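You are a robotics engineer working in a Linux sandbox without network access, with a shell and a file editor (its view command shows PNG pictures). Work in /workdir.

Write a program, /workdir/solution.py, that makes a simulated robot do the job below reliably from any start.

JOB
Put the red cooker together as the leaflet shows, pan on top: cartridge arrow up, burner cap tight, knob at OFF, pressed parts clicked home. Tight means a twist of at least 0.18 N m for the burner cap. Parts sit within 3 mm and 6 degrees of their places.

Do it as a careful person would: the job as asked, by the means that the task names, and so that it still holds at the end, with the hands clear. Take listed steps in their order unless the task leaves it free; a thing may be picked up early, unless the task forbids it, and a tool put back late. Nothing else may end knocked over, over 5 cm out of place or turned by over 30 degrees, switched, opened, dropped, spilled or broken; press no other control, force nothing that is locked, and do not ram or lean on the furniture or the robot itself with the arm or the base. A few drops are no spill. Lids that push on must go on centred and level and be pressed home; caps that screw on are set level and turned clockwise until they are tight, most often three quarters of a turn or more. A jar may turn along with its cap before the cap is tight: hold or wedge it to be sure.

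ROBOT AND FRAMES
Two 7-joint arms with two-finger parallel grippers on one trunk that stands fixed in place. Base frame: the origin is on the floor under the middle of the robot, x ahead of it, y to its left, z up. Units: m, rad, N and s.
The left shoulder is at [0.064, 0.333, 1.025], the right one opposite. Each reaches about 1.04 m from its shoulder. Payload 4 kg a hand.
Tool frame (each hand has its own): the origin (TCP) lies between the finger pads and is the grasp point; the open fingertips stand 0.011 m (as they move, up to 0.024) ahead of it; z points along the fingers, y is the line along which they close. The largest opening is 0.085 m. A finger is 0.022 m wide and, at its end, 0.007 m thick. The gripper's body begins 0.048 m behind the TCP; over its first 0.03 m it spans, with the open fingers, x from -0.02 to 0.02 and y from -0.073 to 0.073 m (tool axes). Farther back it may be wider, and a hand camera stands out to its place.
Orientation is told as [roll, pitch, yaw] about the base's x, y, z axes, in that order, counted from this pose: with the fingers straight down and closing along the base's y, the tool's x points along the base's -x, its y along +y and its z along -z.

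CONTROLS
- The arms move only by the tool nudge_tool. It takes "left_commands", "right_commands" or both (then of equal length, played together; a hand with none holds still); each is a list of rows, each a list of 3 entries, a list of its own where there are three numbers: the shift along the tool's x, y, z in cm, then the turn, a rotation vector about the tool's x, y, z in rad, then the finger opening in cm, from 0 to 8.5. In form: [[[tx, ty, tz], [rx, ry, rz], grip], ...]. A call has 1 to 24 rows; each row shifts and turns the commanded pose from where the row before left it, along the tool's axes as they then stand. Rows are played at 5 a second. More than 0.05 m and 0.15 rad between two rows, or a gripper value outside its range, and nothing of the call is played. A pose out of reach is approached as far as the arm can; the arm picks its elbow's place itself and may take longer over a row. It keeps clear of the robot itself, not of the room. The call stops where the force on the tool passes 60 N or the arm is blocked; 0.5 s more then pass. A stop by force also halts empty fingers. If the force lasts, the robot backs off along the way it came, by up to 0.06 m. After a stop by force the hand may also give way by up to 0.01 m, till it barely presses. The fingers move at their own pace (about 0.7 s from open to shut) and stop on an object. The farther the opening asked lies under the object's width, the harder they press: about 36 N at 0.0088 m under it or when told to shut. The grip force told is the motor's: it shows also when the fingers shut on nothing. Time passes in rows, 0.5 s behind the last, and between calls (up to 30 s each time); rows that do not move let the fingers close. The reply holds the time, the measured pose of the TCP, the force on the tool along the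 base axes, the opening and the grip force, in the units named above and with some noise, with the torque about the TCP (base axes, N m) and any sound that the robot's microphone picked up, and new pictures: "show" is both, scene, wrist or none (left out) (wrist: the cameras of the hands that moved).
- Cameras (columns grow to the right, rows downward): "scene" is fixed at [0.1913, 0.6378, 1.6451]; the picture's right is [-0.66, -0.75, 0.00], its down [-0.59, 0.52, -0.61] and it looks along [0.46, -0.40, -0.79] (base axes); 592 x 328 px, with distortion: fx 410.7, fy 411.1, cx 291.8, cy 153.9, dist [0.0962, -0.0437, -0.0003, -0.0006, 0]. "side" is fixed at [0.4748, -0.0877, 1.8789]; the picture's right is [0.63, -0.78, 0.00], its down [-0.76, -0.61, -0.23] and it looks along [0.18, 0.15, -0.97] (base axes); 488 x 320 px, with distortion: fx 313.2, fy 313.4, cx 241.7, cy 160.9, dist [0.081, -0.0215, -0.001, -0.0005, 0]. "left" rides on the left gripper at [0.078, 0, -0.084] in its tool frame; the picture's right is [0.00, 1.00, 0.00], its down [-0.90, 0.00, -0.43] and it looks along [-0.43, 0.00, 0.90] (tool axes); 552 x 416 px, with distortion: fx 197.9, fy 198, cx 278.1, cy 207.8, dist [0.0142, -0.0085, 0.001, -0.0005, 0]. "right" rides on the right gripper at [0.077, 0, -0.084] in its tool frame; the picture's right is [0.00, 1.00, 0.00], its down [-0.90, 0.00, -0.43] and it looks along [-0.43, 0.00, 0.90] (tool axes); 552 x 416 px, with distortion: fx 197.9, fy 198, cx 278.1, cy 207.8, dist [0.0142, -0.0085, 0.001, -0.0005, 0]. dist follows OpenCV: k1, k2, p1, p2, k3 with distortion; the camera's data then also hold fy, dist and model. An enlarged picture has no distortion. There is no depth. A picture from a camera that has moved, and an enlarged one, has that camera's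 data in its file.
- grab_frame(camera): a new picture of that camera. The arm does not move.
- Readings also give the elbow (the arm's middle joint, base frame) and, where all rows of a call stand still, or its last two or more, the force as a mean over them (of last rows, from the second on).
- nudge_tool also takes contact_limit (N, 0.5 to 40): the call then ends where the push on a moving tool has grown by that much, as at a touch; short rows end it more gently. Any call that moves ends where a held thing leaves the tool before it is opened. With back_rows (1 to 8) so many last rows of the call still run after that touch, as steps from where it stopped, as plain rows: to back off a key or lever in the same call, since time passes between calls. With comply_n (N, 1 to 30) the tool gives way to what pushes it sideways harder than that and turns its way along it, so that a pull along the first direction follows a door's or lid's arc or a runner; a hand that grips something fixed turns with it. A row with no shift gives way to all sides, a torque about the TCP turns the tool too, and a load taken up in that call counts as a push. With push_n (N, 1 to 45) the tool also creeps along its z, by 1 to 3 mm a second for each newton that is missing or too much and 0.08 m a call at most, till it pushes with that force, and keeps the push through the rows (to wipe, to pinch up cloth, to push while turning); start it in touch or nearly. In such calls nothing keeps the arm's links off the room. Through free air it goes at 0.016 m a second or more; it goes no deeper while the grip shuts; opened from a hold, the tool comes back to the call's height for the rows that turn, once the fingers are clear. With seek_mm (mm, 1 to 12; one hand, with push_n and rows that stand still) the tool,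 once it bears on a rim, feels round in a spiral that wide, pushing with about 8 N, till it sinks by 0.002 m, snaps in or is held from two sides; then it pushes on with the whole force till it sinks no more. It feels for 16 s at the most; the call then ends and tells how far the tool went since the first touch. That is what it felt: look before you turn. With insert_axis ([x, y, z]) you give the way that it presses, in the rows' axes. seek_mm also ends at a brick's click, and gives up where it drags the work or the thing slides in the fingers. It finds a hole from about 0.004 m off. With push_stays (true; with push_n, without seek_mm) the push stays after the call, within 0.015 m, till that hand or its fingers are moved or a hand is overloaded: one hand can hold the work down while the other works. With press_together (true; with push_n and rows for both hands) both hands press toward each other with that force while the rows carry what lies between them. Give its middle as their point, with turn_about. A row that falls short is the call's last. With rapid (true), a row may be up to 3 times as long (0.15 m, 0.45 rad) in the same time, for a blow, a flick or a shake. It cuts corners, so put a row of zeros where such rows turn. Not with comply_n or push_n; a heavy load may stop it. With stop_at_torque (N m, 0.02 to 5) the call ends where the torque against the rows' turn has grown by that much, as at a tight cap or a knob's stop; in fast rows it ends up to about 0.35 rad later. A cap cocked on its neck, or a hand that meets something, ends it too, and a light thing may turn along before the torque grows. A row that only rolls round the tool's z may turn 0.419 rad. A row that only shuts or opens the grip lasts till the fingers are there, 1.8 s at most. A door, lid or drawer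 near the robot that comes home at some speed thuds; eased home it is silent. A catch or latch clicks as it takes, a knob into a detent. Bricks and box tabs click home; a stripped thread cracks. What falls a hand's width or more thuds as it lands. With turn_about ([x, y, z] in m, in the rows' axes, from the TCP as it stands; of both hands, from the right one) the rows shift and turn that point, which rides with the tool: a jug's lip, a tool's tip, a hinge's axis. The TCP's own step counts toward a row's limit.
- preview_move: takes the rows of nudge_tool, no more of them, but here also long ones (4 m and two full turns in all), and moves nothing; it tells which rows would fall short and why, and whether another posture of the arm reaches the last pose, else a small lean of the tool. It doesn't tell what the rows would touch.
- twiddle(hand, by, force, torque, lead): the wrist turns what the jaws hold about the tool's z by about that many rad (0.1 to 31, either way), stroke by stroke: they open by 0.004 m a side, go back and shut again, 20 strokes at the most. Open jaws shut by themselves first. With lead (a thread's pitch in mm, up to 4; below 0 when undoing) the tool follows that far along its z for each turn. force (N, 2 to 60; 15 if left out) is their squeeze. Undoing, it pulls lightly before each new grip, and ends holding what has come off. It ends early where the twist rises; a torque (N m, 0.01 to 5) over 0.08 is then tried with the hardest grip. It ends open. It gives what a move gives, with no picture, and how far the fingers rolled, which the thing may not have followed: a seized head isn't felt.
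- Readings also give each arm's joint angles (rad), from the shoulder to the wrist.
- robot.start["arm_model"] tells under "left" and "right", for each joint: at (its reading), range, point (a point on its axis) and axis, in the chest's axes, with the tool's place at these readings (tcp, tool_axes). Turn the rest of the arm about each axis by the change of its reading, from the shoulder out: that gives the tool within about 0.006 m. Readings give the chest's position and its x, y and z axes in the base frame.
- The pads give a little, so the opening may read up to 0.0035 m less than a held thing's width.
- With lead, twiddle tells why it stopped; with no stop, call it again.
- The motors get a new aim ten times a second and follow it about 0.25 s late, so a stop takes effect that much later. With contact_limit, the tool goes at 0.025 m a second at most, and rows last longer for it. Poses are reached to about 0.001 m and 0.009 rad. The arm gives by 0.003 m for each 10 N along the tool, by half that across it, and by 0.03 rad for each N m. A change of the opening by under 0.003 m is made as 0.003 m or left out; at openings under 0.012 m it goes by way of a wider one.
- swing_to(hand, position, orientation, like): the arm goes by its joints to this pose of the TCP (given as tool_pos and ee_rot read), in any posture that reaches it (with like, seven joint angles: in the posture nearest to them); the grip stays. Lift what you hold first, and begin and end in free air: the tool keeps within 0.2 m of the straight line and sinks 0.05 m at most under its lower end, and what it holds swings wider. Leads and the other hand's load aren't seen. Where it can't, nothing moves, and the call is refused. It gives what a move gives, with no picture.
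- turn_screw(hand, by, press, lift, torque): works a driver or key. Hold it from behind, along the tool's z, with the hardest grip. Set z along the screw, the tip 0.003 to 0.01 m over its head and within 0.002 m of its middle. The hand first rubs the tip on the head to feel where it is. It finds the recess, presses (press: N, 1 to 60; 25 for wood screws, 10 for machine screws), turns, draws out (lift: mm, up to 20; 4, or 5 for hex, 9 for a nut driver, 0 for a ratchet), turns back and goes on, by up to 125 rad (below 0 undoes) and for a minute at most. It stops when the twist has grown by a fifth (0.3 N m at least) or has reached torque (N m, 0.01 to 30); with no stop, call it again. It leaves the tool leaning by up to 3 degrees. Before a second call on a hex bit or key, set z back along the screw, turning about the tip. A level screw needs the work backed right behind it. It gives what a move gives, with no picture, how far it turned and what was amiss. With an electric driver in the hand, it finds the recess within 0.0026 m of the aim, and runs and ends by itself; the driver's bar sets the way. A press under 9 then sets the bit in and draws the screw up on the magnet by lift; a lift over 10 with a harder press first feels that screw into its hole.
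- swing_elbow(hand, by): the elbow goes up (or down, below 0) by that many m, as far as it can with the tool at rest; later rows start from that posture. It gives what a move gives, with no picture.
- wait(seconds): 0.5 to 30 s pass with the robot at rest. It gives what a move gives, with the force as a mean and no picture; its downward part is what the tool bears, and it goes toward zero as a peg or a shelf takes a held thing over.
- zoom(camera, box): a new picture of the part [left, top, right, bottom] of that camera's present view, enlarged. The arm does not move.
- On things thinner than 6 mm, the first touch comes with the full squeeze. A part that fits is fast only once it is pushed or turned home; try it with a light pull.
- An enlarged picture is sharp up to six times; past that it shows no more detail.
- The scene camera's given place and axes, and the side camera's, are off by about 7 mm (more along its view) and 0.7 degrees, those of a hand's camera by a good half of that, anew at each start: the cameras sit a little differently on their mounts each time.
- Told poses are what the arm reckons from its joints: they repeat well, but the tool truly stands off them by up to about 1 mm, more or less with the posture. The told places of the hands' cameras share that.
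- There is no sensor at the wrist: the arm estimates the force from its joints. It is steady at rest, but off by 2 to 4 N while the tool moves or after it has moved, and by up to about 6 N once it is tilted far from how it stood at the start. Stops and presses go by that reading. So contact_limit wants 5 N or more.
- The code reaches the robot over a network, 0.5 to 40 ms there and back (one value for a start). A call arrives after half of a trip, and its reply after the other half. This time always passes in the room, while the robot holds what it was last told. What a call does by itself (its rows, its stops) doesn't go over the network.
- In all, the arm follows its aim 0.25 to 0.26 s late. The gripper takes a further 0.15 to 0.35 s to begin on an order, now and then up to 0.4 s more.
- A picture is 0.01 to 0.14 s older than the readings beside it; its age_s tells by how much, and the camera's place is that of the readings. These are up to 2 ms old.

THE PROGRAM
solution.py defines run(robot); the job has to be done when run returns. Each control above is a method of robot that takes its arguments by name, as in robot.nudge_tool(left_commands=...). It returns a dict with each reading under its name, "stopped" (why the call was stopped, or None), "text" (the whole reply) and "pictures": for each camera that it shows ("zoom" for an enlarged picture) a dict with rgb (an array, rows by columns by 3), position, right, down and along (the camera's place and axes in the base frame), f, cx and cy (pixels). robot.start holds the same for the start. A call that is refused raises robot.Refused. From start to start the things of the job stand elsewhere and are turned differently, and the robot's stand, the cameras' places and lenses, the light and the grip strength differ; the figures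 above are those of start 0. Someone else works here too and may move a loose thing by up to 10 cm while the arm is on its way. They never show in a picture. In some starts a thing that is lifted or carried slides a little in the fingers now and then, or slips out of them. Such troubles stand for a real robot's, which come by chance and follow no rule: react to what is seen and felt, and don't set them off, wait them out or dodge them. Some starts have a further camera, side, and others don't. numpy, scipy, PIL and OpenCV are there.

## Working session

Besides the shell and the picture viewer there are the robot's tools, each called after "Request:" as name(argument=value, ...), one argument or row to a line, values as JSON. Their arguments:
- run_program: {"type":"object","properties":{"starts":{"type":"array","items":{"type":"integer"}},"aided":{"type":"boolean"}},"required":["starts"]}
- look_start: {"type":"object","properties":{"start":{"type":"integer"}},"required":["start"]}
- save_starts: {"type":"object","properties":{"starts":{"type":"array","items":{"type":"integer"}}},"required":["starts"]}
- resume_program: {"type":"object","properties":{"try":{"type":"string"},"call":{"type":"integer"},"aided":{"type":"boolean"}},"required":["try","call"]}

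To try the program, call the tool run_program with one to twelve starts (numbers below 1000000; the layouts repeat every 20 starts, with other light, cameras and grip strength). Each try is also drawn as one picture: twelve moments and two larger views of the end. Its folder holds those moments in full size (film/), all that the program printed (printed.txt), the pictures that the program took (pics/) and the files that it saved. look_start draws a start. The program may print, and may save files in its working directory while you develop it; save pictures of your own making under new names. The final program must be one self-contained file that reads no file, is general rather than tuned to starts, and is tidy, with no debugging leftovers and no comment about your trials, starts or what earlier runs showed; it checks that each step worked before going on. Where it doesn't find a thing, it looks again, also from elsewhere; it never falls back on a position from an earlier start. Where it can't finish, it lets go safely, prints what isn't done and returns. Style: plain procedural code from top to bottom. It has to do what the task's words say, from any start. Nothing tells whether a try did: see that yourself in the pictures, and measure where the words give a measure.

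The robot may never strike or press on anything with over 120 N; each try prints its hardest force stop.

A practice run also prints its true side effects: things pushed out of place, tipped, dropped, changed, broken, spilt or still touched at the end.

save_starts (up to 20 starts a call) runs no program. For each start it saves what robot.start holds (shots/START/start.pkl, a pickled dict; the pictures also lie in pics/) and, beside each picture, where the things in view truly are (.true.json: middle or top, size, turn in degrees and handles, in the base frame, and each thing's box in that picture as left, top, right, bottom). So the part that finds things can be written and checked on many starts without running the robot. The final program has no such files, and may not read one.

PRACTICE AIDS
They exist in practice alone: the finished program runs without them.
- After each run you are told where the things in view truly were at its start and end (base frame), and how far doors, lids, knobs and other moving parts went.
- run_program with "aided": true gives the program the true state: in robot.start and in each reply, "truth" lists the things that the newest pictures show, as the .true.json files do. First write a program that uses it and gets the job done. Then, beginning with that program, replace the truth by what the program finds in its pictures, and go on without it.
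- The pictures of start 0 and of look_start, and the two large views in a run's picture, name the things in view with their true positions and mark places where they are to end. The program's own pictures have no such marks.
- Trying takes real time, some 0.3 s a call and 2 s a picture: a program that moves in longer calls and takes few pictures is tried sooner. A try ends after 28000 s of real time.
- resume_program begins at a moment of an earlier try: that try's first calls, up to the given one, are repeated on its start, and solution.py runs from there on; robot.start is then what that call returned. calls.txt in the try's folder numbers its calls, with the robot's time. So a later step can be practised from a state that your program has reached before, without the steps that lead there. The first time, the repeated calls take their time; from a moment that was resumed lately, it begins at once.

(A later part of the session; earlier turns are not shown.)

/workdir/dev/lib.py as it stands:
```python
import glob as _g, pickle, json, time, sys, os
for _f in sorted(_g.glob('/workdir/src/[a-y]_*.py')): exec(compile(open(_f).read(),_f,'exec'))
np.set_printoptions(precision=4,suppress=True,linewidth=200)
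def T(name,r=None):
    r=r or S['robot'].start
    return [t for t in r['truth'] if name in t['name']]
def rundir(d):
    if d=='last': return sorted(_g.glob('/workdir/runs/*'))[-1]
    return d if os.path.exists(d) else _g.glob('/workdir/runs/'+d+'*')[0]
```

```bash
cd /workdir; cat src/l_handle.py
```

```text
# ---------------------------------------------------------------- taking and putting

def pose_in_hand(thing):
    return tool_pose(S["hand"]) @ S["held"][thing]


def tool_for(thing, goal, rise=0):
    return shifted(goal @ inverse(S["held"][thing]), EZ * rise)


def check_hold(thing):
    """See how the part lies between the fingers, for it may have slid. False if it is gone."""
    hand, shape, pose = S["hand"], shape_of(thing), pose_in_hand(thing)
    if opening(hand) < S["width"] - 5 * MM:
        return False
    view, tool = look(hand, ball(carry(pose, shape["middle"]), shape["radius"] + 8 * MM)), tool_pose(hand)
    view["opening"], view["fixed along"], axes = max(view["opening"] - 1.5 * MM, 0), tool[:3, 1], tool[:3, :3]
    tips = carry(tool, EZ * (finger_tip(S["width"]) - 6 * MM))
    pivot, shifts = carry(inverse(pose), tips), grid(np.arange(-12, 13, 2), [0], np.arange(-6, 15, 2)) * MM @ axes.T
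    stayed, slid = fit(shape, pose, [view], (0.7, 0.3, 0.7, 0.5, 1, 1), (), (3, 2, 1.5, 1.5), axes, pose, pivot), []
    for angle in range(-18, 19, 6) if stayed[1] > BELIEVED else range(-72, 73, 6):
        tilted = nudged(pose, np.r_[0, 0, 0, 0, angle * DEG, 0], tips, axes)
        scores = scan(view, shape, [tilted], shifts, 1.5 * MM)[0] - 4 * np.linalg.norm(shifts, axis=1)
        for seed in [shifted(tilted, shifts[scores.argmax()])] + [pose] * (angle == 0):
            found, merit = fit(shape, seed, [view], (2, 0.5, 2, 1.5, 5, 3), (), (4, 2.5, 1.5, 1.5), axes, tilted, pivot)
            slide, tilt = np.linalg.norm(carry(found, pivot) - tips), np.linalg.norm(turn_vector(found @ inverse(pose)))
            slid.append((found, merit - 0.06 - 12 * slide - min(0.2 * tilt, 0.1)))
    pose, score = max([stayed, *slid], key=lambda found: found[1])
    if score > 0.3:
        S["held"][thing] = inverse(tool) @ pose
    return score > 0.3 or opening(hand) > max(S["width"] - 2 * MM, 2 * MM)


def lower(hand, depth, newtons, step=2 * MM):
    """Go straight down until the push has grown that much. True at a touch."""
    return not move(hand, shifted(tool_pose(hand), -depth * EZ), step, contact_limit=newtons)


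def let_go(thing, width):
    hand = S["hand"]
    S["where"][thing] = pose_in_hand(thing)
    S["held"].clear()
    set_grip(hand, width)
    move(hand, within_reach(hand, backed(tool_pose(hand), 0.045)), 0.015)


def note_loss(thing):
    """The part has left the fingers: it is to be looked for under the place where that was noticed."""
    pose = pose_in_hand(thing)
    S["held"].clear()
    points = carry(pose, shape_of(thing)["corners"])
    S["where"][thing] = shifted(pose, EZ * (support(points, thing) - points[:, 2]).max())
    set_grip(S["hand"], 0.06)


def take_hold(thing, way, views):
    """Close the fingers on a part as planned. False if it is no longer there."""
    hand, shape, width = way["hand"], shape_of(thing), way["grip"]["width"]
    if not travel(hand, within_reach(hand, backed(way["pick"], 0.045))):
        return False
    set_grip(hand, way["wide"])
    view = look(hand, ball(middle_of(thing), shape["radius"] + 8 * MM))
    pose, _ = fit(shape, S["where"][thing], views + [view], (2, 2, 2, 3, 3, 3), others_than(thing), (3, 1.5, 1.5))
    if likeness(shape, [pose], [view], others_than(thing)) < 0.25:
        return False
    tips = carry(way["pick"], EZ * finger_tip(width))
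    pick = shifted(way["pick"], carry(pose @ inverse(S["where"][thing]), tips) - tips)
    settle(hand, backed(pick, 0.012))
    move(hand, pick, 0.004, contact_limit=8)
    set_grip(hand, max(width - 12 * MM, 0))
    short = (inverse(tool_pose(hand)) @ pick)[:3, 3] * [1, 0, 1]
    S["held"][thing], S["width"] = frame(short) @ inverse(way["grip"]["pose"]), width
    S["taken from"] = pose_in_hand(thing)
    del S["where"][thing]
    if abs(opening(hand) - width) > 4.5 * MM:
        let_go(thing, way["wide"])
    return thing in S["held"]


def lift(thing, way):
    """Raise the part a little. False if it is fast or does not come along."""
    hand = way["hand"]
    free = move(hand, within_reach(hand, shifted(tool_pose(hand), 0.03 * EZ)), 0.005, contact_limit=14)
    S["fast"][thing] = S["fast"].get(thing) and not free
    if not check_hold(thing):
        note_loss(thing)
    elif not free:
        put_back(thing, way)
    return thing in S["held"]


def squared(thing, goal):
    """The goal, turned about its axis to suit the hold if the part is round."""
    if kind_of(thing) not in ROUND:
        return goal
    pose = pose_in_hand(thing)
    return frame(goal[:3, 3], swing(pose[:3, 2], goal[:3, 2]) @ pose[:3, :3])


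def carry_over(thing, goal, rise):
    """Bring the held part over a goal. False if the arm did not get there or the part is lost."""
    hand = S["hand"]
    arrived = travel(hand, within_reach(hand, tool_for(thing, goal, rise)))
    if not check_hold(thing):
        note_loss(thing)
    return arrived and thing in S["held"]


def set_into(thing, goal, rise):
    """Lower the held part into a place made for it, feeling for the way in if need be. True once it is in."""
    hand, depth = S["hand"], SEATS[thing][2] * MM
    settle(hand, tool_for(thing, goal, rise + 4 * MM))
    lower(hand, rise + 0.012, 6, 3 * MM)
    note("touch", thing, (pose_in_hand(thing) - goal)[2, 3])
    if (pose_in_hand(thing) - goal)[2, 3] > depth:
        play(hand, [STILL] * 4, push_n=10, seek_mm=4, insert_axis=(-EZ @ tool_pose(hand)[:3, :3]).tolist())
        lower(hand, 0.05, 6)
        note("sought", thing, (pose_in_hand(thing) - goal)[2, 3], (pose_in_hand(thing) - goal)[:2, 3] * 1e3)
    return (pose_in_hand(thing) - goal)[2, 3] < depth


def put_down(thing, goal, release):
    """Set the held part down on something level, or a prong into the rack."""
    hand, arrived = S["hand"], carry_over(thing, goal, 0.03)
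    if arrived and thing in PRONGS:
        set_into(thing, goal, 0.011)
    elif thing in S["held"]:
        if arrived:
            settle(hand, tool_for(thing, squared(thing, goal), 6 * MM))
        lower(hand, 0.25, 5)
    if thing in S["held"]:
        let_go(thing, release)


def put_back(thing, way):
    if np.linalg.norm(pose_in_hand(thing)[:2, 3] - S["taken from"][:2, 3]) > 5 * MM:
        return put_down(thing, S["taken from"], way["wide"])
    lower(S["hand"], 0.06, 5)
    let_go(thing, way["wide"])


def rake_out(thing):
    """Draw a part into the open, and look again at what the hand came near. False if there is no way to."""
    way = plan_rake(thing)
    if way is None:
        return False
    hand = way["hand"]
    if travel(hand, within_reach(hand, backed(way["first"], 0.045))):
        set_grip(hand, way["wide"])
        settle(hand, backed(way["first"], 0.012))
        if move(hand, way["first"], 0.004, contact_limit=8) and move(hand, way["last"], 0.004, contact_limit=10):
            set_grip(hand, 0.008)
        set_grip(hand, way["wide"])
        S["where"][thing] = shifted(S["where"][thing], (tool_pose(hand) - way["first"])[:3, 3] * [1, 1, 0])
        fingers = cKDTree(carry(tool_pose(hand), cloud(hand_shape(way["wide"]))))
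        move(hand, within_reach(hand, backed(tool_pose(hand), 0.06)), 0.015)
        set_grip(hand, 0.085)
        for name in set(SEATS) & set(S["where"]) - {thing}:
            if gap(shape_of(name), S["where"][name], fingers, 4 * MM, -1) < 4 * MM:
                locate(name)
    return True


# ---------------------------------------------------------------- seating

STROKE, THREAD_PITCH, CAP_TORQUE = 90 * DEG, 1.2, 0.3


def peeping_pose(thing, over):
    """A tool pose near `over` from which the camera sees most of the case past a large load."""
    hand, things, points = S["hand"], obstacles(), carry(S["where"]["case"], MODELS["case"]["points"])
    points = points[np.linalg.norm(points - carry(seat_of(thing), shape_of(thing)["middle"]), axis=1) < 0.14]

    def seen(tool):
        camera = tool @ S["mount"][hand]
        blocks = [(shape_of(thing), tool @ S["held"][thing]), (hand_shape(opening(hand)), tool), *others_than()]
        covered = np.any([hidden(points, camera[:3, 3] + 0.01 * camera[:3, 2], *block) for block in blocks], axis=0)
        return (~covered & (unit(points - camera[:3, 3]) @ camera[:3, 2] > 0.75)).sum()

    poses = [shifted(over, 0.09 * heading(k * np.pi / 4) + 0.03 * EZ) for k in range(8)]
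    poses = [pose for pose in poses if reach_margin(hand, pose) > 0 and hand_gap(hand, pose, things, 0.012) >= 0.012]
    return max(poses + [over], key=seen)


def bring_over_seat(thing, offset, rise):
    """Carry the part over its seat and see where the case is from there. False if either fails."""
    hand, goal, views = S["hand"], S["where"]["case"] @ offset, []
    middle = carry(goal, shape_of(thing)["middle"] * [1, 1, 0])
    large = shape_of(thing)["radius"] > 0.06
    if large and travel(hand, peeping_pose(thing, tool_for(thing, goal, rise))):
        views.append(look(hand, ball(middle, 0.14)))
    if not carry_over(thing, goal, rise):
        return False
    return refit_case(views + [look(hand, ball(middle, radius)) for radius in ([0.18] if large else [0.13, 0.05])], S["where"]["case"])


def press_home(hand):
    """Press ever harder until the part clicks."""
    clicks = S["clicks"]
    for newtons in (20, 32, 40):
        lower(hand, 0.045, newtons, 3 * MM)
        if S["clicks"] > clicks:
            break


def stroke_pose():
    """Where the tool begins each stroke on the cap, so that the fingers stay off the spark pin."""
    return seat_of("cap") @ frame(GRIPS["cap"][0]["pose"][:3, 3], tool_axes(np.zeros(3), STROKE / 2))


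def screw_on(hand):
    """Turn the cap stroke by stroke. True once it is tight."""
    for _ in range(30):
        reply = call("twiddle", hand=hand, by=STROKE, force=15, torque=CAP_TORQUE, lead=THREAD_PITCH)
        S["grip"][hand] = opening(hand)
        if "stopped" in reply["text"]:
            return "torque asked" in reply["text"]
        move(hand, stroke_pose())
    return False


def fasten(thing, way, clicks):
    """Press or screw home a part that stands on its seat, and let it go."""
    if thing in PRESSED and S["clicks"] == clicks:
        press_home(way["hand"])
    S["fast"][thing] = screw_on(way["hand"]) if thing == "cap" else S["clicks"] > clicks or S["fast"].get(thing)
    note("fastened", thing, S["fast"][thing], pose_in_hand(thing)[2, 3] - seat_of(thing)[2, 3])
    let_go(thing, way["release"])


def right_in_place(thing, way):
    """Set right a part that stands in its seat: a prong draws the plate along, the knob is turned. Then fasten it."""
    hand, clicks, tool = way["hand"], S["clicks"], tool_for(thing, squared(thing, way["goal"]))
    level = frame(np.r_[tool[:2, 3], tool_pose(hand)[2, 3]], tool[:3, :3])
    if thing == "knob":
        move(hand, level, stop_at_torque=0.5)
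    elif thing in PRONGS:
        move(hand, level, MM, contact_limit=8)
    elif thing == "cap":
        set_grip(hand, way["release"])
    fasten(thing, way, clicks)


def put_on_seat(thing, way):
    """Bring the held part into its seat and fasten it, or else put it back and see whether the case has been moved."""
    hand, rise, clicks = way["hand"], SEATS[thing][1] * MM, S["clicks"]
    offset = inverse(S["where"]["case"]) @ way["goal"]
    if thing == "cap":
        offset = SEATS[thing][0] @ spin(STROKE / 2 - bearing(way["grip"]["pose"][:3, 0]))
    for _ in range(2):
        if not bring_over_seat(thing, offset, rise + 0.015):
            break
        if set_into(thing, squared(thing, S["where"]["case"] @ offset), rise) or S["clicks"] > clicks:
            return fasten(thing, way, clicks)
        if not lift(thing, way):
            break
    if thing in S["held"]:
        put_back(thing, way)
        find_case()
```

```bash
cd /workdir; cat src/k_locate.py src/y_run.py
```

```text
# ---------------------------------------------------------------- keeping track of things

WORK_AREA = np.array([0.69, 0.1, 0.75])
SURVEY_STANDS = [(0, 0), (-0.06, 0.2), (0.08, -0.1), (0.04, 0.08)]
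LARGEST_FIRST = ("plate", "hood", "cartridge", "pan", "drum", "cap", "knob", "lever", "pin")
# The likeness from which a find is worth a closer look, and that from which it is believed.
LIKELY, BELIEVED = 0.3, 0.42


def join_up():
    """From here on, the case and the parts seated on it count as one shape."""
    pieces = [piece for name, offset in S["seated"].items() for piece in placed(SHAPES[kind_of(name)][0], offset)]
    S["cooker"] = model(CASE + pieces, 4)


def nearest_hand(point):
    return min(HANDS, key=lambda hand: np.linalg.norm(point - shoulder(hand)) - 0.06 * (hand == S["hand"]))


def overview(hand, y, outward):
    """One wide picture and three closer ones of a stretch of the table."""
    middle = np.array([WORK_AREA[0], y, WORK_AREA[2]])
    travel(hand, looking_pose(hand, middle + (outward - 0.145) * EX, 0.42, 6 * DEG, 0, 0))
    corners = grid((-0.105, 0.105), (-0.14, 0.14), [0])
    return look(hand, ball(middle, 0.3)), [look(hand, middle + x * EX + corners) for x in (-0.16, 0, 0.16)]


def survey(sideways, outward):
    stops = (("right", -0.42), ("right", -0.21), ("left", 0), ("left", 0.21), ("left", 0.42))
    views = [overview(hand, WORK_AREA[1] + y + sideways, outward) for hand, y in stops]
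    return [wide for wide, _ in views], [tile for _, tiles in views for tile in tiles]


def spot(thing, wides, tiles, on_top=False):
    """Where a survey's pictures seem to show a thing, the likeliest place first."""
    views = wides if shape_of(thing)["radius"] > 0.06 else tiles
    return spot_in(thing, views, S["where"]["board"][:3, 3] - 0.03 * EX, (0.24, 0.66), on_top, wides)


def level_fit(pose, views, height_slack, turn_slack=2):
    """Fit the case, which stands level."""
    pose = frame(pose[:3, 3]) @ spin(bearing(pose[:3, 0]))
    return fit(shape_of("case"), pose, views, (6, 6, height_slack, 0.02, 0.02, turn_slack), others_than("case"), (8, 4, 2, 1.5))


def refit_case(views, near):
    """Fit the case anew. False if the pictures do not show it near that pose."""
    on_board = shifted(near, EZ * (S["where"]["board"] - near)[2, 3])
    case, score = level_fit(on_board, views, 0.5, 0.4 if S["held"] else 2)
    if score > BELIEVED:
        S["where"]["case"] = case
    return score > BELIEVED


def find_case():
    """Look for the case round the place where it last was."""
    case = S["where"]["case"]
    views = close_views(S["hand"], "case", case, [0.26])
    return any(refit_case(views, pose) for pose, _ in [*spot_in("case", views, case[:3, 3], (0.15, 0.15)), (case, 0)])


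def misfit(thing):
    """How far a part is from its seat: sideways and up (m), and turned (rad)."""
    pose, middle = S["where"][thing], shape_of(thing)["middle"]
    goals = alike(thing, seat_of(thing))
    turned_by = min(np.linalg.norm(turn_vector(inverse(goal) @ pose)) for goal in goals)
    if kind_of(thing) in ROUND:
        turned_by = angle_between(pose[:3, 2], EZ)
    shift = carry(pose, middle) - carry(goals[0], middle)
    return np.linalg.norm(shift[:2]), shift[2], turned_by


def true_up(hand, pads):
    """Tune a hand's camera on the case. False if the case does not show in the same place in all of the pictures."""
    mount, views = S["mount"][hand], close_views(hand, "case", S["where"]["case"], [0.15], 3)
    if not views:
        return False
    seeds = [shifted(S["where"]["case"], EZ * rise * MM) for rise in (-8, 0, 8)]
    case = tune_mount(hand, pads, views, best_first(level_fit(seed, views, 5) for seed in seeds)[0][0])
    if min(fit(MODELS["case"], case, [view], (0.5,) * 3 + (0.1,) * 3)[1] for view in views) < 0.5:
        S["mount"][hand] = mount
        return False
    S["where"]["case"] = case
    return True


def find_cooker(wides, tiles, pads):
    """Find the case, true up both cameras on it, and find the board with its rack of prongs."""
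    for hand in HANDS:
        note_cast(hand, [view for view in wides if view["hand"] == hand])
    for pose, _ in spot("case", wides, tiles)[:1]:
        S["where"]["case"] = pose
        if all(true_up(hand, pads[hand]) for hand in HANDS):
            S["where"]["board"] = S["where"]["fixtures"] = board_pose(wides, S["where"]["case"])[0]
            S["where"].update({name: S["where"]["board"] @ seat(x, y, 0, -90) for name, (x, y) in zip(PRONGS, RACK)})
            return True
    return False


def take_stock():
    """Survey the table until the cooker and all of its parts are found. False if the cooker is not."""
    S["where"]["board"], found = frame(WORK_AREA), False
    for hand in HANDS:
        swing_arm(hand, parking_pose(hand))
    pads = {hand: pad_views(hand) for hand in HANDS}
    for hand in HANDS:
        mount_from_pads(hand, pads[hand])
    for stand in SURVEY_STANDS:
        wides, tiles = survey(*stand)
        found = found or find_cooker(wides, tiles, pads)
        for thing in [thing for thing in LARGEST_FIRST if found and thing not in S["where"]]:
            S["where"].update({thing: pose for pose, score in spot(thing, wides, tiles)[:1] if score > BELIEVED})
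        if set(SEATS) <= set(S["where"]):
            break
    return found


def look_at(thing):
    """Fit a part to two pictures from close by, and the case too if it is on it. None if the part is not there."""
    pose, middle = S["where"][thing], middle_of(thing)
    radii = [shape_of(thing)["radius"] + 0.02] + [0.15] * bool(misfit(thing)[0] < 0.02)
    views = close_views(nearest_hand(middle), thing, pose, radii)
    close = views[::len(radii)]
    pose, score = best_pose(thing, close, np.r_[middle[:2], ground(middle)], 0.03, pose) if views else (pose, 0)
    if score > BELIEVED:
        S["where"][thing] = pose
    if len(radii) > 1 and views and not refit_case(views, S["where"]["case"]):
        find_case()
    return close if score > BELIEVED else None


def search_near(thing):
    """Where a part seems to be, round the place where it last was; open ground comes first."""
    middle = middle_of(thing)
    centre = np.r_[middle[:2], ground(middle)]
    views = close_views(nearest_hand(middle), thing, shifted(S["where"][thing], centre - middle), [0.15])
    return [find for on_top in (False, True) for find in spot_in(thing, views, centre, (0.14, 0.14), on_top)]


def look_at_each(thing, finds):
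    """Look closely at the likely finds until one of them is the part."""
    for pose, score in finds:
        S["where"][thing] = pose
        views = score > LIKELY and look_at(thing)
        if views:
            return views
    S["where"].pop(thing, None)
    return None


def locate(thing):
    """Find a part: where it last was, near there, or anywhere. Returns the close pictures of it."""
    views = thing in S["where"] and (look_at(thing) or look_at_each(thing, search_near(thing)))
    for stand in SURVEY_STANDS[1:]:
        if not views:
            pictures = survey(*stand)
            views = look_at_each(thing, spot(thing, *pictures)) or look_at_each(thing, spot(thing, *pictures, True))
    return views


# ---------------------------------------------------------------- the job

LOOSE = ("plate", "cartridge", "hood", "pan")
ATTEMPTS = 10


def is_home(thing):
    """Whether the pictures show a part in its place. One that has clicked or is tight cannot be far from it."""
    sideways, up, turned_by = misfit(thing)
    if thing in (*PRESSED, "cap"):
        return bool(S["fast"].get(thing)) and sideways < 4 * MM and abs(up) < 4.5 * MM and turned_by < 5 * DEG
    return sideways < 2.3 * MM and abs(up) < 2.5 * MM and turned_by < 4.5 * DEG


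def stands_in_seat(thing):
    """Whether a part can be set right without being lifted."""
    sideways, up, _ = misfit(thing)
    upright = angle_between(S["where"][thing][:3, 2], EZ) < 5 * DEG
    return thing in (*PRESSED, "cap", *PRONGS) and upright and sideways < 5 * MM and abs(up) < SEATS[thing][2] * MM


def holds_to_case(thing):
    """Whether lifting the part would take the case along."""
    return bool(S["fast"].get(thing)) or (thing == "cap" and misfit(thing)[1] < 2.5 * MM)


def add_to_cooker(thing):
    pose = min(alike(thing, S["where"].pop(thing)), key=lambda pose: np.linalg.norm(pose - seat_of(thing)))
    S["seated"][thing] = inverse(S["where"]["case"]) @ (pose if thing in LOOSE else seat_of(thing))
    join_up()


def assemble(thing):
    """Work on one part until the pictures show it in its place. False if that does not come about."""
    tried_in_place = False
    for _ in range(ATTEMPTS):
        set_grip(S["hand"], 0.085)
        views = locate(thing)
        if not views:
            return False
        if is_home(thing):
            add_to_cooker(thing)
            return True
        way = None if misfit(thing)[0] > 0.01 and lies_under_something(thing) else plan(thing)
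        if way is None:
            if not rake_out(thing):
                return False
            continue
        tried_in_place = stands_in_seat(thing) and (holds_to_case(thing) or not tried_in_place)
        if tried_in_place and thing == "cap":
            way.update(pick=stroke_pose(), grip=GRIPS["cap"][0])
        if not take_hold(thing, way, views):
            continue
        if tried_in_place:
            right_in_place(thing, way)
        elif lift(thing, way):
            if way["seats"]:
                put_on_seat(thing, way)
            else:
                put_down(thing, way["goal"], way["release"])
    return False


def run(robot):
    begin(robot)
    try:
        if take_stock():
            for thing in SEATS:
                if not assemble(thing):
                    break
    except robot.Refused as refusal:
        print("A call was refused:", refusal)
    for thing in list(S["held"]):
        lower(S["hand"], 0.25, 5)
        let_go(thing, opening(S["hand"]) + 0.012)
    travel(S["hand"], parking_pose(S["hand"]))
    missing = [thing for thing in SEATS if thing not in S["seated"]]
    print("Not done: " + ", ".join(missing) if missing else "The cooker is put together.")
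```

```bash
cd /workdir; python3 dev/sm 027 247 | cut -c1-200 | head -70
```

```text
## 027_start247
   47 spot pan 685.7 -416.0 750.9 -0.4 0.1 15.0 [0.21, 0.17] 0.44 18s
   103 {} F [-0.5 0. 1.4] w 85.2 |
   103 TRAVEL FAILED left 626.1 89.4 909.5 -163.5 -5.7 -83.4
   108 {} F [1.5 0.8 1.1] w 85.2 |
   108 TRAVEL FAILED left 574.2 486.2 871.1 -179.7 -0.3 -60.1
   109 {} F [-0.2 0.9 1.1] w 85.2 |
   109 TRAVEL FAILED left 579.3 492.6 871.1 -179.7 -0.3 -30.1
   110 {} F [-0.3 0.6 1. ] w 85.2 |
   110 TRAVEL FAILED left 587.7 462.8 863.4 -179.8 14.7 -60.2
   111 {} F [-0.4 0.6 1. ] w 85.2 |
   111 TRAVEL FAILED left 560.1 510.5 871.5 -179.7 -15.3 -60.1
   112 {} F [-0.5 1.1 1.7] w 85.2 |
   112 TRAVEL FAILED left 566.5 483.3 871.1 -179.7 -0.3 -90.1
   113 {} F [-0.5 0.5 1.6] w 85.2 |
   113 TRAVEL FAILED left 602.7 479.1 863.4 -179.8 14.7 -30.2
   114 {} F [-0.5 0.6 1.7] w 85.2 |
   114 TRAVEL FAILED left 588.4 520.4 867.4 164.1 -5.7 -36.8
   115 {} F [-0.1 -0.5 0.9] w 85.2 |
   115 TRAVEL FAILED left 555.0 506.6 871.5 -179.7 -15.3 -30.1
   116 {} F [ 0. -0.8 1.1] w 85.2 |
   116 TRAVEL FAILED left 561.9 521.3 869.9 173.1 -17.9 -40.9
   117 {} F [-0.1 -1. 0.8] w 85.2 |
   117 TRAVEL FAILED left 566.5 456.3 863.4 -179.8 14.7 -90.2
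   118 {} F [-0.1 -1. 0.8] w 85.2 |
   118 TRAVEL FAILED left 566.5 511.4 871.5 -179.7 -15.3 -90.1
   119 {} F [-0.1 -1. 0.7] w 85.2 |
   119 TRAVEL FAILED left 550.2 513.5 870.2 -172.5 -17.9 -79.3
   122 {} F [0.8 1.2 0.5] w 85.2 |
   122 TRAVEL FAILED left 536.5 518.0 866.7 -168.7 -24.5 -67.0
   123 {} F [0.7 1.1 0.5] w 85.2 |
   123 TRAVEL FAILED left 545.0 461.2 863.4 -179.8 14.7 -120.2
   124 {} F [0.3 0.7 0.8] w 85.2 |
   124 TRAVEL FAILED left 527.3 522.4 862.7 -171.1 -31.9 -50.8
   125 {} F [0.3 0.8 0.8] w 85.2 |
   125 TRAVEL FAILED left 558.5 484.6 871.1 -179.7 -0.3 -120.1
   155 {} F [ 1.5 -0.4 -0.1] w 85.2 |
   155 TRAVEL FAILED left 543.4 370.2 865.5 -179.7 -0.3 -60.1
   209 {} F [-1.2 1. 0.1] w 84.7 |
   209 TRAVEL FAILED left 669.3 48.4 927.1 -155.8 7.3 -55.4
   210 {} F [-1.3 0.8 0.3] w 84.7 |
   210 TRAVEL FAILED left 651.2 72.6 930.8 -179.8 14.7 -150.2
   211 {} F [-1.4 0.5 -0.1] w 84.7 |
   211 TRAVEL FAILED left 648.2 63.6 927.1 -155.8 7.3 -85.4
   219 {} F [-0.6 1.5 0.1] w 84.7 |
   219 TRAVEL FAILED left 777.1 402.1 929.8 -163.5 -5.7 -23.4
   220 {} F [-0.8 1.3 0.3] w 84.7 |
   220 TRAVEL FAILED left 748.8 362.3 910.6 -155.8 7.3 -55.4
   221 {} F [-0.7 1. 0.4] w 84.7 |
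   221 TRAVEL FAILED left 747.8 404.4 929.8 -163.5 -5.7 -53.4
   222 {} F [-0.7 1.1 0.7] w 84.7 |
   222 TRAVEL FAILED left 722.6 378.1 914.3 -179.8 14.7 -120.2
   249 {} F [-0.4 0.3 -0.2] w 84.7 |
   249 TRAVEL FAILED left 610.6 49.2 965.6 -179.8 14.7 -150.2
   257 best prong 1 682.5 251.6 752.0 -0.4 -0.7 -89.8 |case -5.4 211.1 0.3 -0.4 -0.7 -90.0 0.85 0.81 1s pic 28
   258 {} F [-1. 0.1 -0.3] w 84.7 |
   258 TRAVEL FAILED left 683.1 246.3 845.4 179.6 -10.7 -89.7
   258 took prong 1 False w 84.7 t=586
   260 {} F [-1.1 0. -0.3] w 84.7 |
   260 TRAVEL FAILED left 693.9 235.7 891.9 -179.7 -0.3 -60.1
   263 {} F [-1.7 0. -0.1] w 84.7 |
   263 TRAVEL FAILED left 641.3 226.1 882.9 -179.8 14.7 -150.2
   264 {} F [-1.7 -0.1 -0.3] w 84.7 |
   264 TRAVEL FAILED left 659.7 208.9 882.9 -179.8 14.7 -120.2
   267 {} F [ 0.4 0.4 -0.7] w 84.7 |
   267 TRAVEL FAILED left 682.8 246.0 845.2 -180.0 -10.3 -89.7
   267 took prong 1 False w 84.7 t=602
   273 {} F [ 0.4 0.7 -0.1] w 84.7 |
   273 TRAVEL FAILED left 682.8 246.1 845.0 -179.9 -10.2 -89.7
   273 took prong 1 False w 84.7 t=615Traceback (most recent call last):
  File "/workdir/dev/sm", line 39, in <module>
    if show: print('  ',s[:170])
             ~~~~~^^^^^^^^^^^^^^
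BrokenPipeError: [Errno 32] Broken pipe
```

```bash
cd /workdir; cat dev/debug.py; cat dev/lg; cat dev/rv.py
```

```text
# ======== dev harness (not part of the final program)
import warnings; warnings.filterwarnings('ignore')
import pickle, time, os, glob as _g, traceback
exec(open('/workdir/dev/viz.py').read())
np.set_printoptions(precision=1,suppress=True,linewidth=200)
DBG={'n':0,'pic':0,'t0':time.time(),'depth':0,'allfits':[]}
def log(*a):
    with open('log.txt','a') as f: print(f"{DBG['n']:4d}",*a,file=f)
def note(*a): log('  NOTE',*[round(x*1e3,1) if isinstance(x,float) else x for x in a])
def pc(P): return ' '.join(f'{x:.1f}' for x in ps(P))
def rel(P): return pc(inverse(S['where']['case'])@P)
def pic(name,views,items,others=()):
    DBG['pic']+=1; os.makedirs('dbg',exist_ok=True)
    ims=[over(v,items,f"{DBG['n']} {name}",others) for v in views]
    cv2.imwrite(f"dbg/{DBG['pic']:03d}_{name.split()[0]}.jpg",np.hstack(ims),[1,88]); return DBG['pic']
class Counted:
    def __init__(s,r): s.r=r; s.start=r.start; s.Refused=r.Refused
    def __getattr__(s,name):
        def f(**k):
            out=getattr(s.r,name)(**k); DBG['n']+=1
            with open('replies.txt','a') as g: print('#####',DBG['n'],name,{a:(b if 'commands' not in a else len(b)) for a,b in k.items()},'\n',out['text'],file=g)
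            if name not in('zoom','grab_frame'):
                h=S['hand']; o={a:b for a,b in k.items() if 'commands' not in a and a!='insert_axis'}
                txt=[l for l in out['text'].split('\n') if not l.startswith(('t:','left','right','chest'))]
                if (o and name=='nudge_tool') or out['stopped'] or any(w in out['text'] for w in('sound','reach','click','heard')):
                    log('   ',name,o if name=='nudge_tool' else '','F',np.array(out[h+'_contact_force']),'w %.1f'%(out[h+'_width']*1e3),'|',' '.join(txt).replace('the force on the tool changed by as much as was asked; the commanded pose now lies on the row\'s line, as far along as the tool got','TOUCH').replace(f'({h} hand)','')[:300])
            return out
        return f
def wrapped(name,after):
    f=globals()[name]
    def g(*a,**k):
        t=time.time(); r=f(*a,**k); after(r,time.time()-t,*a,**k); return r
    globals()[name]=g
_look=look
def look(h,p):
    v=_look(h,p); v['call']=DBG['n']; DBG['last']=(DBG.get('last',[])+[v])[-3:]
    os.makedirs('views',exist_ok=True)
    with open(f"views/{DBG['n']:04d}.pkl",'wb') as f: pickle.dump({**v,'loads':0,'rgb':cv2.imencode('.jpg',v['rgb'],[1,97])[1],'S':{k:S[k] for k in S if k not in('robot','read','cooker')}},f)
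    return v
_fit=fit
def fit(*a,**k):
    r=_fit(*a,**k); DBG['allfits'].append(r[1]); DBG['fits']=(DBG.get('fits',[])+[r[1]])[-6:]; return r
def fits(n): return ' '.join(f'{x:.2f}' for x in DBG.get('fits',[])[-n:])
wrapped('spot_in',lambda r,dt,th,*a,**k: log('spot',th,bool(r) and pc(r[0][0]),[round(x[1],2) for x in r[1:]],round(r[0][1],2) if r else 0,f'{dt:.0f}s'))
wrapped('best_pose',lambda r,dt,th,views,*a,**k: log('best',th,r[0] is not None and pc(r[0])+' |case '+rel(r[0]),fits(1 if th=='pan' else len(ways_round(th,STILL,()))),f'{dt:.0f}s','pic',r[0] is not None and pic(th,views,[(shape_of(th),r[0])],others_than(th))))
wrapped('tune_mount',lambda r,dt,h,*a: log('mount',h,pc(S['mount'][h]@inverse(S['told_mount'][h])),'case',pc(r)))
wrapped('plan',lambda r,dt,th: log('PLAN',th,r and (r['hand'],'seat' if r['seats'] else 'rest '+pc(r['goal']),'cost %.1f'%r['cost'],'tilt %.0f'%(angle_between(r['grip']['pose'][:3,2],-EZ)/DEG),'w %.0f/%.0f/%.0f'%(r['grip']['width']*1e3,r['wide']*1e3,r['release']*1e3),'lean %.0f'%(angle_between(r['pick'][:3,2],-EZ)/DEG)),f'{dt:.0f}s'))
_check=check_hold
def check_hold(th):
    b=S['held'][th].copy(); n=DBG['n']; k0=len(DBG['allfits']); r=_check(th); DBG['stayed']='%.2f'%(DBG['allfits'][k0:] or [0])[0]; a=S['held'][th]; m=shape_of(th)['middle']
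    log('  hold',th,r,'w %.1f'%(opening(S['hand'])*1e3),'shift',(carry(a,m)-carry(b,m))*1e3,'turn',turn_vector(a@inverse(b))/DEG,DBG.get('stayed'),'%.2f'%max(DBG['allfits'][k0:] or [0]),'pic',DBG['n']>n and pic('hold',DBG['last'][-1:],[(shape_of(th),pose_in_hand(th))])); return r
_recheck=refit_case
def refit_case(vs,near):
    b=S['where']['case'].copy(); r=_recheck(vs,near)
    log('  case',r,'moved',pc(inverse(b)@S['where']['case']),'to',(S['where']['case'][:3,3]*1e3),fits(1),'pic',pic('case',vs[-2:],[(shape_of('case'),S['where']['case'])],others_than('case'))); return r
wrapped('take_hold',lambda r,dt,th,*a: log('  took',th,r,'w %.1f'%(opening(S['hand'])*1e3),'t=%.0f'%S['read']['t']))
wrapped('plan_rake',lambda r,dt,th: log('RAKE',th,r and (r['hand'],'cost %.1f'%r['cost'],pc(r['first']),pc(r['last'])),f'{dt:.0f}s'))
wrapped('true_up',lambda r,dt,h,*a: log('trueup',h,r,fits(3)))
wrapped('note_loss',lambda r,dt,th: log('  LOST',th))
wrapped('find_case',lambda r,dt: log('  FIND CASE',r,pc(S['where']['case'])))
wrapped('screw_on',lambda r,dt,*a: log('  screwed',r,rel(tool_pose(S['hand']))))
wrapped('travel',lambda r,dt,h,g: r or log('  TRAVEL FAILED',h,pc(g)))
wrapped('is_home',lambda r,dt,th: log('  home?',th,r,np.array(misfit(th))*[1e3,1e3,1/DEG]) if misfit(th)[0]<0.03 else None)
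def checkpoint(name):
    pickle.dump({k:v for k,v in S.items() if k not in('robot','read','cooker')},open(f"state_{DBG['n']}.pkl",'wb'))
    log('=====',name,'call',DBG['n'],'t=%.0f real %.0f'%(S['read']['t'],time.time()-DBG['t0']))
_assemble=assemble
def assemble(th):
    if th in S['seated']: return True
    if th==CONF.get('stop'): raise SystemExit
    if th in CONF.get('skip',()): return True
    if th in CONF.get('once',()): CONF['left']=1
    r=_assemble(th); CONF.pop('left',0); checkpoint(f'{th} {r}'); DBG.setdefault('res',[]).append(th+('' if r else ' FAILED'))
    return r or CONF.get('go_on',False)
_plan=plan
def plan(th):
    if CONF.get('left')==0: return None
    return _plan(th)
def _tried(r,dt,*a):
    if 'left' in CONF: CONF['left']-=1
wrapped('put_on_seat',_tried)
_stock=take_stock
def take_stock():
    if 'state' in CONF:
        st=pickle.load(open(CONF['state'],'rb')); S.update(st); [S['where'].pop(k,0) for k in S['seated']]; join_up(); DBG['n']=int(CONF['state'].split('_')[-1][:-4]); return True
    r=_stock(); checkpoint('stock'); return r
_run=run
def run(robot):
    try: _run(Counted(robot))
    except SystemExit: pass
    except Exception: log(traceback.format_exc()); print(traceback.format_exc()[-400:])
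    log('END real %.0f cpu %.0f mem %.0f'%(time.time()-DBG['t0'],time.process_time(),__import__('resource').getrusage(0).ru_maxrss/1e3))
    if CONF: print([r for r in DBG.get('res',[]) if 'FAIL' in r])
_begin=begin
def begin(robot):
    if 'state' not in CONF: return _begin(robot)
    S.clear(); S.update(robot=robot,read=dict(robot.start),fast={})
#!/bin/bash
# lg run_start [from] [to]
d=$(ls -d /workdir/runs/${1/_/_start}); awk -v a=${2:-0} -v b=${3:-99999} '$1+0>=a && $1+0<=b || $1+0==0' $d/log.txt | grep -v "contact_limit': 8} F.*| $" | sed "s/nudge_tool //; s/'contact_limit': /cl/; s/stopped in row/row/; s/  */ /g" | cut -c1-${W:-210}
exec(open('/workdir/dev/lib.py').read()); exec(open('/workdir/dev/viz.py').read())
import warnings; warnings.filterwarnings('ignore')
def rv(run,n):
    v=pickle.load(open(_g.glob(f"/workdir/runs/{run.replace('_','_start')}/views/{n:04d}.pkl")[0],'rb')); S.update(v.pop('S')); [S['where'].pop(k,0) for k in S['seated']]; join_up(); v['rgb']=cv2.imdecode(v['rgb'],1); v['loads']=[(shape_of(t),v['tool']@h) for t,h in S['held'].items()]; return v
def rvs(run,lo,hi):
    ns=[int(f[-8:-4]) for f in sorted(_g.glob(f"/workdir/runs/{run.replace('_','_start')}/views/*.pkl"))]
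    return [rv(run,n) for n in ns if lo<=n<=hi]
def state(run,n=None):
    fs=sorted(_g.glob(f"/workdir/runs/{run.replace('_','_start')}/state_*.pkl"),key=lambda f:int(f.split('_')[-1][:-4]))
    S.update(pickle.load(open(fs[-1] if n is None else [f for f in fs if f.endswith(f'_{n}.pkl')][0],'rb'))); [S['where'].pop(k,0) for k in S['seated']]; join_up()
def pose6(*a): return frame(np.array(a[:3])*MM,Rotation.from_euler('xyz',np.array(a[3:])*DEG).as_matrix())
def sideview(v,P,ur,vr,k,grid=5):
    e=carry(inverse(P),camera_pose(v)[:3,3]); return ortho(v,P@spin(bearing(e)),ur,vr,k,grid,ax=(1,2),flip=(1,-1))
```

```bash
cd /workdir; cat src/b_arm.py src/i_travel.py
```

```text
# ---------------------------------------------------------------- arms

S = {}
UPPER_ARM, FOREARM, WRIST_TO_TCP = 0.4208, 0.3143, 0.3095


def call(name, **arguments):
    reply = getattr(S["robot"], name)(**arguments)
    S["read"].update({key: value for key, value in reply.items() if key != "pictures"})
    S["clicks"] += "click" in reply["text"] or "snap" in reply["text"]
    return reply


def tool_pose(hand):
    read = S["read"]
    axes = Rotation.from_euler("xyz", read[hand + "_ee_rot"]).as_matrix() @ FINGERS_DOWN
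    return frame(read[hand + "_tool_pos"], axes)


def opening(hand):
    return S["read"][hand + "_width"]


def force(hand):
    return np.array(S["read"][hand + "_contact_force"])


def shoulder(hand):
    return np.array(S["robot"].start["arm_model"][hand]["point"][1]) + S["read"]["chest position"]


def reach_margin(hand, poses):
    """Above zero where the arm, elbow up, can hold a tool pose; 1 is ample."""
    along = poses[..., :3, 2]
    line = poses[..., :3, 3] - WRIST_TO_TCP * along - shoulder(hand)
    stretch, way = np.linalg.norm(line, axis=-1), unit(line)
    cosine = (UPPER_ARM ** 2 + stretch ** 2 - FOREARM ** 2) / (2 * UPPER_ARM * stretch)
    lift = np.arccos(np.clip(cosine, -1, 1))[..., None]
    elbow = UPPER_ARM * (np.cos(lift) * way + np.sin(lift) * unit(EZ - way[..., 2:] * way))
    x, y, z = np.moveaxis(np.einsum("...i,...ij->...j", unit(line - elbow), poses[..., :3, :3]), -1, 0)
    bend, roll = np.arctan2(np.hypot(x, y), z), np.arctan2(y, x)
    return np.min([(0.734 - stretch) / 0.04, (stretch - 0.3) / 0.05, (1.98 - bend) / 0.25,
                   (bend - 0.4) / 0.3, (2.75 - abs(roll)) / 0.5], axis=0).clip(max=1)


def joints_for(hand, pose):
    """Joint angles for a tool pose, with the elbow up."""
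    model = S["robot"].start["arm_model"][hand]
    target = shifted(pose, -np.array(S["read"]["chest position"]))
    axes = np.array(model["axis"])
    angles = np.array([0, 0.5, 0, 1.3, 0, 1.3, 0.0])
    angles[0] = axes[0][2] * bearing(pose[:3, 3] - shoulder(hand))
    for _ in range(60):
        chain, lines = np.eye(4), []
        for point, axis, change in zip(model["point"], axes, angles - model["at"]):
            lines.append((carry(chain, point), chain[:3, :3] @ axis))
            chain = chain @ frame(point, turn(axis * change)) @ frame(-np.array(point))
        tool = chain @ frame(model["tcp"], np.array(model["tool_axes"]).T)
        error = np.r_[target[:3, 3] - tool[:3, 3], 0.3 * turn_vector(target @ inverse(tool))]
        slope = np.array([np.r_[np.cross(a, tool[:3, 3] - p), 0.3 * a] for p, a in lines]).T
        slope[:, 2] = 0
        step = slope.T @ np.linalg.solve(slope @ slope.T + 1e-3 * np.eye(6), error)
        angles += np.clip(step, -0.3, 0.3)
    return wrap(angles)


def swing_arm(hand, pose):
    orientation = Rotation.from_matrix(pose[:3, :3] @ FINGERS_DOWN).as_euler("xyz")
    call("swing_to", hand=hand, position=pose[:3, 3].tolist(), orientation=orientation.tolist(),
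         like=joints_for(hand, pose).tolist())


def lean_and_twist(hand, pose):
    """The tool's lean from straight down, and its twist counted round the wrist's free range."""
    lean = swing(-EZ, pose[:3, 2])
    middle = bearing(pose[:3, 3] - WRIST_TO_TCP * pose[:3, 2] - shoulder(hand))
    return turn_vector(lean), middle + wrap(bearing(lean.T @ pose[:3, 0]) - middle)


def tool_axes(lean, twist):
    """Axes of a tool whose camera side points to `twist` before it is leant."""
    return turn(lean) @ turn(EZ * (twist + np.pi)) @ FINGERS_DOWN


def path_between(hand, a, b, step=0.04, twist_step=0.13):
    (lean_a, twist_a), (lean_b, twist_b) = lean_and_twist(hand, a), lean_and_twist(hand, b)
    count = int(np.ceil(max(np.linalg.norm(b[:3, 3] - a[:3, 3]) / step, 1e-6,
                            (np.linalg.norm(lean_b - lean_a) + abs(twist_b - twist_a)) / twist_step)))
    return [frame(a[:3, 3] + t * (b[:3, 3] - a[:3, 3]),
                  tool_axes(lean_a + t * (lean_b - lean_a), twist_a + t * (twist_b - twist_a)))
            for t in np.arange(1, count + 1) / count]


def within_reach(hand, pose):
    """The pose, leant about the TCP as far as it takes for the arm to stretch to it."""
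    for _ in range(40):
        line = pose[:3, 3] - WRIST_TO_TCP * pose[:3, 2] - shoulder(hand)
        if np.linalg.norm(line) < 0.731:
            break
        pose = frame(pose[:3, 3], turn(unit(np.cross(pose[:3, 2], line)) * DEG) @ pose[:3, :3])
    return pose


def play(hand, steps, **options):
    """Play steps, each a pose in the axes of the one before. True if the arm went through all of them."""
    rows = [[(100 * step[:3, 3]).tolist(), turn_vector(step).tolist(), 100 * S["grip"][hand]] for step in steps]
    for first in range(0, len(rows), 24):
        reply = call("nudge_tool", **{hand + "_commands": rows[first:first + 24]}, **options)
        if reply["stopped"] or "out of reach" in reply["text"]:
            return False
    return True


def follow(hand, poses, rest=1, **options):
    poses = [tool_pose(hand), *poses]
    return play(hand, [inverse(a) @ b for a, b in zip(poses, poses[1:])] + [STILL] * rest, **options)


def move(hand, goal, step=0.04, **options):
    return follow(hand, path_between(hand, tool_pose(hand), goal, step), **options)


def settle(hand, goal, step=0.01):
    """Move to a pose close by, and take up what the arm falls short of it."""
    for _ in range(3):
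        if not move(hand, goal, step):
            return False
        miss = inverse(goal) @ tool_pose(hand)
        if np.linalg.norm(miss[:3, 3]) < 0.4 * MM and np.linalg.norm(turn_vector(miss)) < 0.5 * DEG:
            break
    return True


def set_grip(hand, width):
    S["grip"][hand] = float(np.clip(width, 0, 0.085))
    play(hand, [STILL])


# ---------------------------------------------------------------- keeping clear

def obstacles(*but):
    return cKDTree(np.vstack([-EZ] + [carry(pose, cloud(shape)) for shape, pose in others_than(*but)]), balanced_tree=False)


def gap(shape, pose, things, most, over_ground):
    """How far a shape stays from the things, up to `most`; zero if it is not that far over the ground."""
    points = carry(pose, cloud(shape))
    if (points[:, 2] - ground(points, 1.5 * MM)).min() < over_ground:
        return 0
    return min(things.query(points, distance_upper_bound=most)[0].min(), most)


def hand_shape(width):
    return hand_model(round(width / MM), True)


def hand_gap(hand, pose, things, most):
    """The same for a hand as it now is, with what it holds."""
    parts = [(hand_shape(opening(hand)), pose)] + [(shape_of(thing), pose @ held) for thing, held in S["held"].items()]
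    return min(gap(shape, place, things, most, 0.4 * most) for shape, place in parts)


def parking_pose(hand):
    return frame((0.45, 0.55 if hand == "left" else -0.5, 1.08), tool_axes(np.zeros(3), 0))


def routes(hand, start, goal):
    """Ways from pose to pose, the lowest first."""
    yield [goal]
    low, high = sorted((start[2, 3], goal[2, 3]))
    for level in sorted({low + 0.03, high, high + 0.025, high + 0.05, high + 0.08, high + 0.12, high + 0.18}):
        ends = [within_reach(hand, shifted(pose, EZ * max(level - pose[2, 3], 0))) for pose in (start, goal)]
        yield [*ends, goal]
        twists = [lean_and_twist(hand, pose)[1] for pose in ends]
        yield [ends[0], *(within_reach(hand, frame(pose[:3, 3], tool_axes(np.zeros(3), twist))) for pose, twist in zip(ends, twists)), ends[1], goal]


def travel(hand, goal):
    """Take a hand to a pose in free air, by a way that is within reach and clear of all that is known."""
    if S["hand"] != hand:
        travel(S["hand"], parking_pose(S["hand"]))
        S["hand"] = hand
    things, start, wanted = obstacles(), tool_pose(hand), 0.018 if S["held"] else 0.03
    needed = min(hand_gap(hand, pose, things, wanted) for pose in (start, goal))
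    best = (-np.inf, None)
    for ends in routes(hand, start, goal):
        poses = [pose for a, b in zip([start, *ends], ends) for pose in path_between(hand, a, b, 0.03)]
        away = [min(np.linalg.norm(pose[:3, 3] - end[:3, 3]) for end in (start, goal)) for pose in poses]
        spare = 0.02 * min(reach_margin(hand, np.array(poses)).min() + 0.05, 0)
        for pose, distance in zip(poses, away):
            spare = min(spare, hand_gap(hand, pose, things, wanted) - min(wanted, 0.8 * needed + 0.2 * distance))
            if spare < best[0]:
                break
        best = max(best, (spare, poses), key=lambda item: item[0])
        if spare > -1e-6:
            break
    return follow(hand, best[1])


# ---------------------------------------------------------------- looking closely

def viewpoints(hand, thing, pose, radius):
    """Tool poses from which the hand's camera sees the thing, with their lines of sight and merits."""
    shape, others = shape_of(thing), others_than(thing)
    middle, points = carry(pose, shape["middle"]), carry(pose, cloud(shape)[::len(cloud(shape)) // 40 + 1])
    here, found = tool_pose(hand), []
    for slant, azimuth in grid(np.array([10, 25, 40]) * DEG, np.arange(12) * np.pi / 6):
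        poses = np.array([looking_pose(hand, middle, 0.175 + 0.75 * radius, slant, azimuth, azimuth + k * np.pi / 4) for k in range(8)])
        twists = np.array([lean_and_twist(hand, tool)[1] for tool in poses]) - lean_and_twist(hand, here)[1]
        margins = reach_margin(hand, poses)
        merits = np.where(margins > 0.1, 0.3 * margins - poses[:, 2, 2] - 0.08 * abs(twists), -np.inf)
        if np.isfinite(merits.max()):
            view = {"hand": hand, "tool": poses[merits.argmax()], "opening": opening(hand)}
            eye = camera_pose(view)[:3, 3]
            covered = np.any([hidden(points, eye, *other) for other in [*others, hand_in(view)]], axis=0)
            end_on = abs(unit(middle - eye) @ pose[:3, 0]) * (thing == "hood")
            found.append((merits.max() - 2 * covered.mean() + 2 * end_on, view["tool"], unit(middle - eye)))
    return found


def close_views(hand, thing, pose, radii, count=2):
    """Pictures of a thing from well apart, from each place one for each of the radii."""
    choices, things, views, sights = viewpoints(hand, thing, pose, radii[0]), obstacles(), [], []
    while choices and len(sights) < count:
        apart = [min([angle_between(choice[2], sight) for sight in sights] + [50 * DEG]) for choice in choices]
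        _, tool, sight = choices.pop(int(np.argmax([choice[0] + 1.5 * angle for choice, angle in zip(choices, apart)])))
        if hand_gap(hand, tool, things, 0.02) >= 0.02 and travel(hand, tool):
            views += [look(hand, ball(carry(pose, shape_of(thing)["middle"]), radius)) for radius in radii]
            sights.append(sight)
    return views
```

```bash
cd /workdir; awk '/^##### (101|102|103|108|258) /{p=1} /^##### (104|109|259) /{p=0} p' runs/027_start247/replies.txt | grep -v "^right\|^chest" | cut -c1-260; for s in 243 246 251 252 253 254 255; do echo $s $(grep -c "TRAVEL FAILED" runs/027_start$s/log.txt); done; for d in runs/026*; do echo $d $(grep -c "TRAVEL FAILED" $d/log.txt); done
```

```text
##### 101 zoom {'camera': 'left', 'box': [233, 171, 325, 240]} 
 6.00 times; it has an f, cx and cy of its own
##### 102 zoom {'camera': 'left', 'box': [75, 53, 520, 388]} 
 1.23 times; it has an f, cx and cy of its own
##### 103 nudge_tool {'left_commands': 23} 
 t: 199.6
left_tool_pos: [0.6291, 0.0918, 0.9097]
left_ee_rot: [-0.216, 0.155, 1.969]
left_contact_force: [-0.5, 0.0, 1.4]
left_wrist_torque: [0.01, 0.09, -0.09]
left_width: 0.0852
left_grip_force: 0.0
left_joint angles: [-0.15, 1.297, -1.707, 1.368, -1.587, -1.618, 3.063]
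left_elbow: [0.457, 0.4031, 1.145]
left hand out of reach, approached as far as the arm can: row 20 (row 20: joint 7 at its end (1 is at the shoulder); short by 0.001 m and 0.052 rad)
left joints allow a turn about the tool's z of: [0.0, -6.109]
##### 108 nudge_tool {'left_commands': 15} 
 t: 205.2
left_tool_pos: [0.6021, 0.2831, 0.8887]
left_ee_rot: [-0.15, 0.044, 2.164]
left_contact_force: [1.5, 0.8, 1.1]
left_wrist_torque: [-0.18, 0.25, -0.03]
left_width: 0.0852
left_grip_force: 0.1
left_joint angles: [-0.492, 1.382, -1.82, 1.534, -1.599, -1.794, 3.063]
left_elbow: [0.4172, 0.5369, 1.11]
left hand out of reach, approached as far as the arm can: row 8 (row 8: joint 7 at its end (1 is at the shoulder); short by 0.028 m and 0.035 rad)
left joints allow a turn about the tool's z of: [0.0, -6.109]
##### 258 nudge_tool {'left_commands': 10} 
 t: 586.1
left_tool_pos: [0.6654, 0.2298, 0.8838]
left_ee_rot: [-0.26, 0.091, 2.166]
left_contact_force: [-1.0, 0.1, -0.3]
left_wrist_torque: [-0.09, -0.12, -0.07]
left_width: 0.0847
left_grip_force: 0.0
left_joint angles: [-0.354, 1.285, -1.607, 1.398, -1.58, -1.587, 3.06]
left_elbow: [0.433, 0.4809, 1.1491]
left hand out of reach, approached as far as the arm can: row 2 (row 2: joint 7 at its end (1 is at the shoulder); short by 0.005 m and 0.087 rad)
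left joints allow a turn about the tool's z of: [0.0, -6.109]
243 0
246 1
251 0
252 0
253 0
254 0
255 180
runs/026_start240 0
runs/026_start241 0
runs/026_start242 0
runs/026_start244 0
runs/026_start245 0
runs/026_start248 0
runs/026_start249 0
runs/026_start250 0
```

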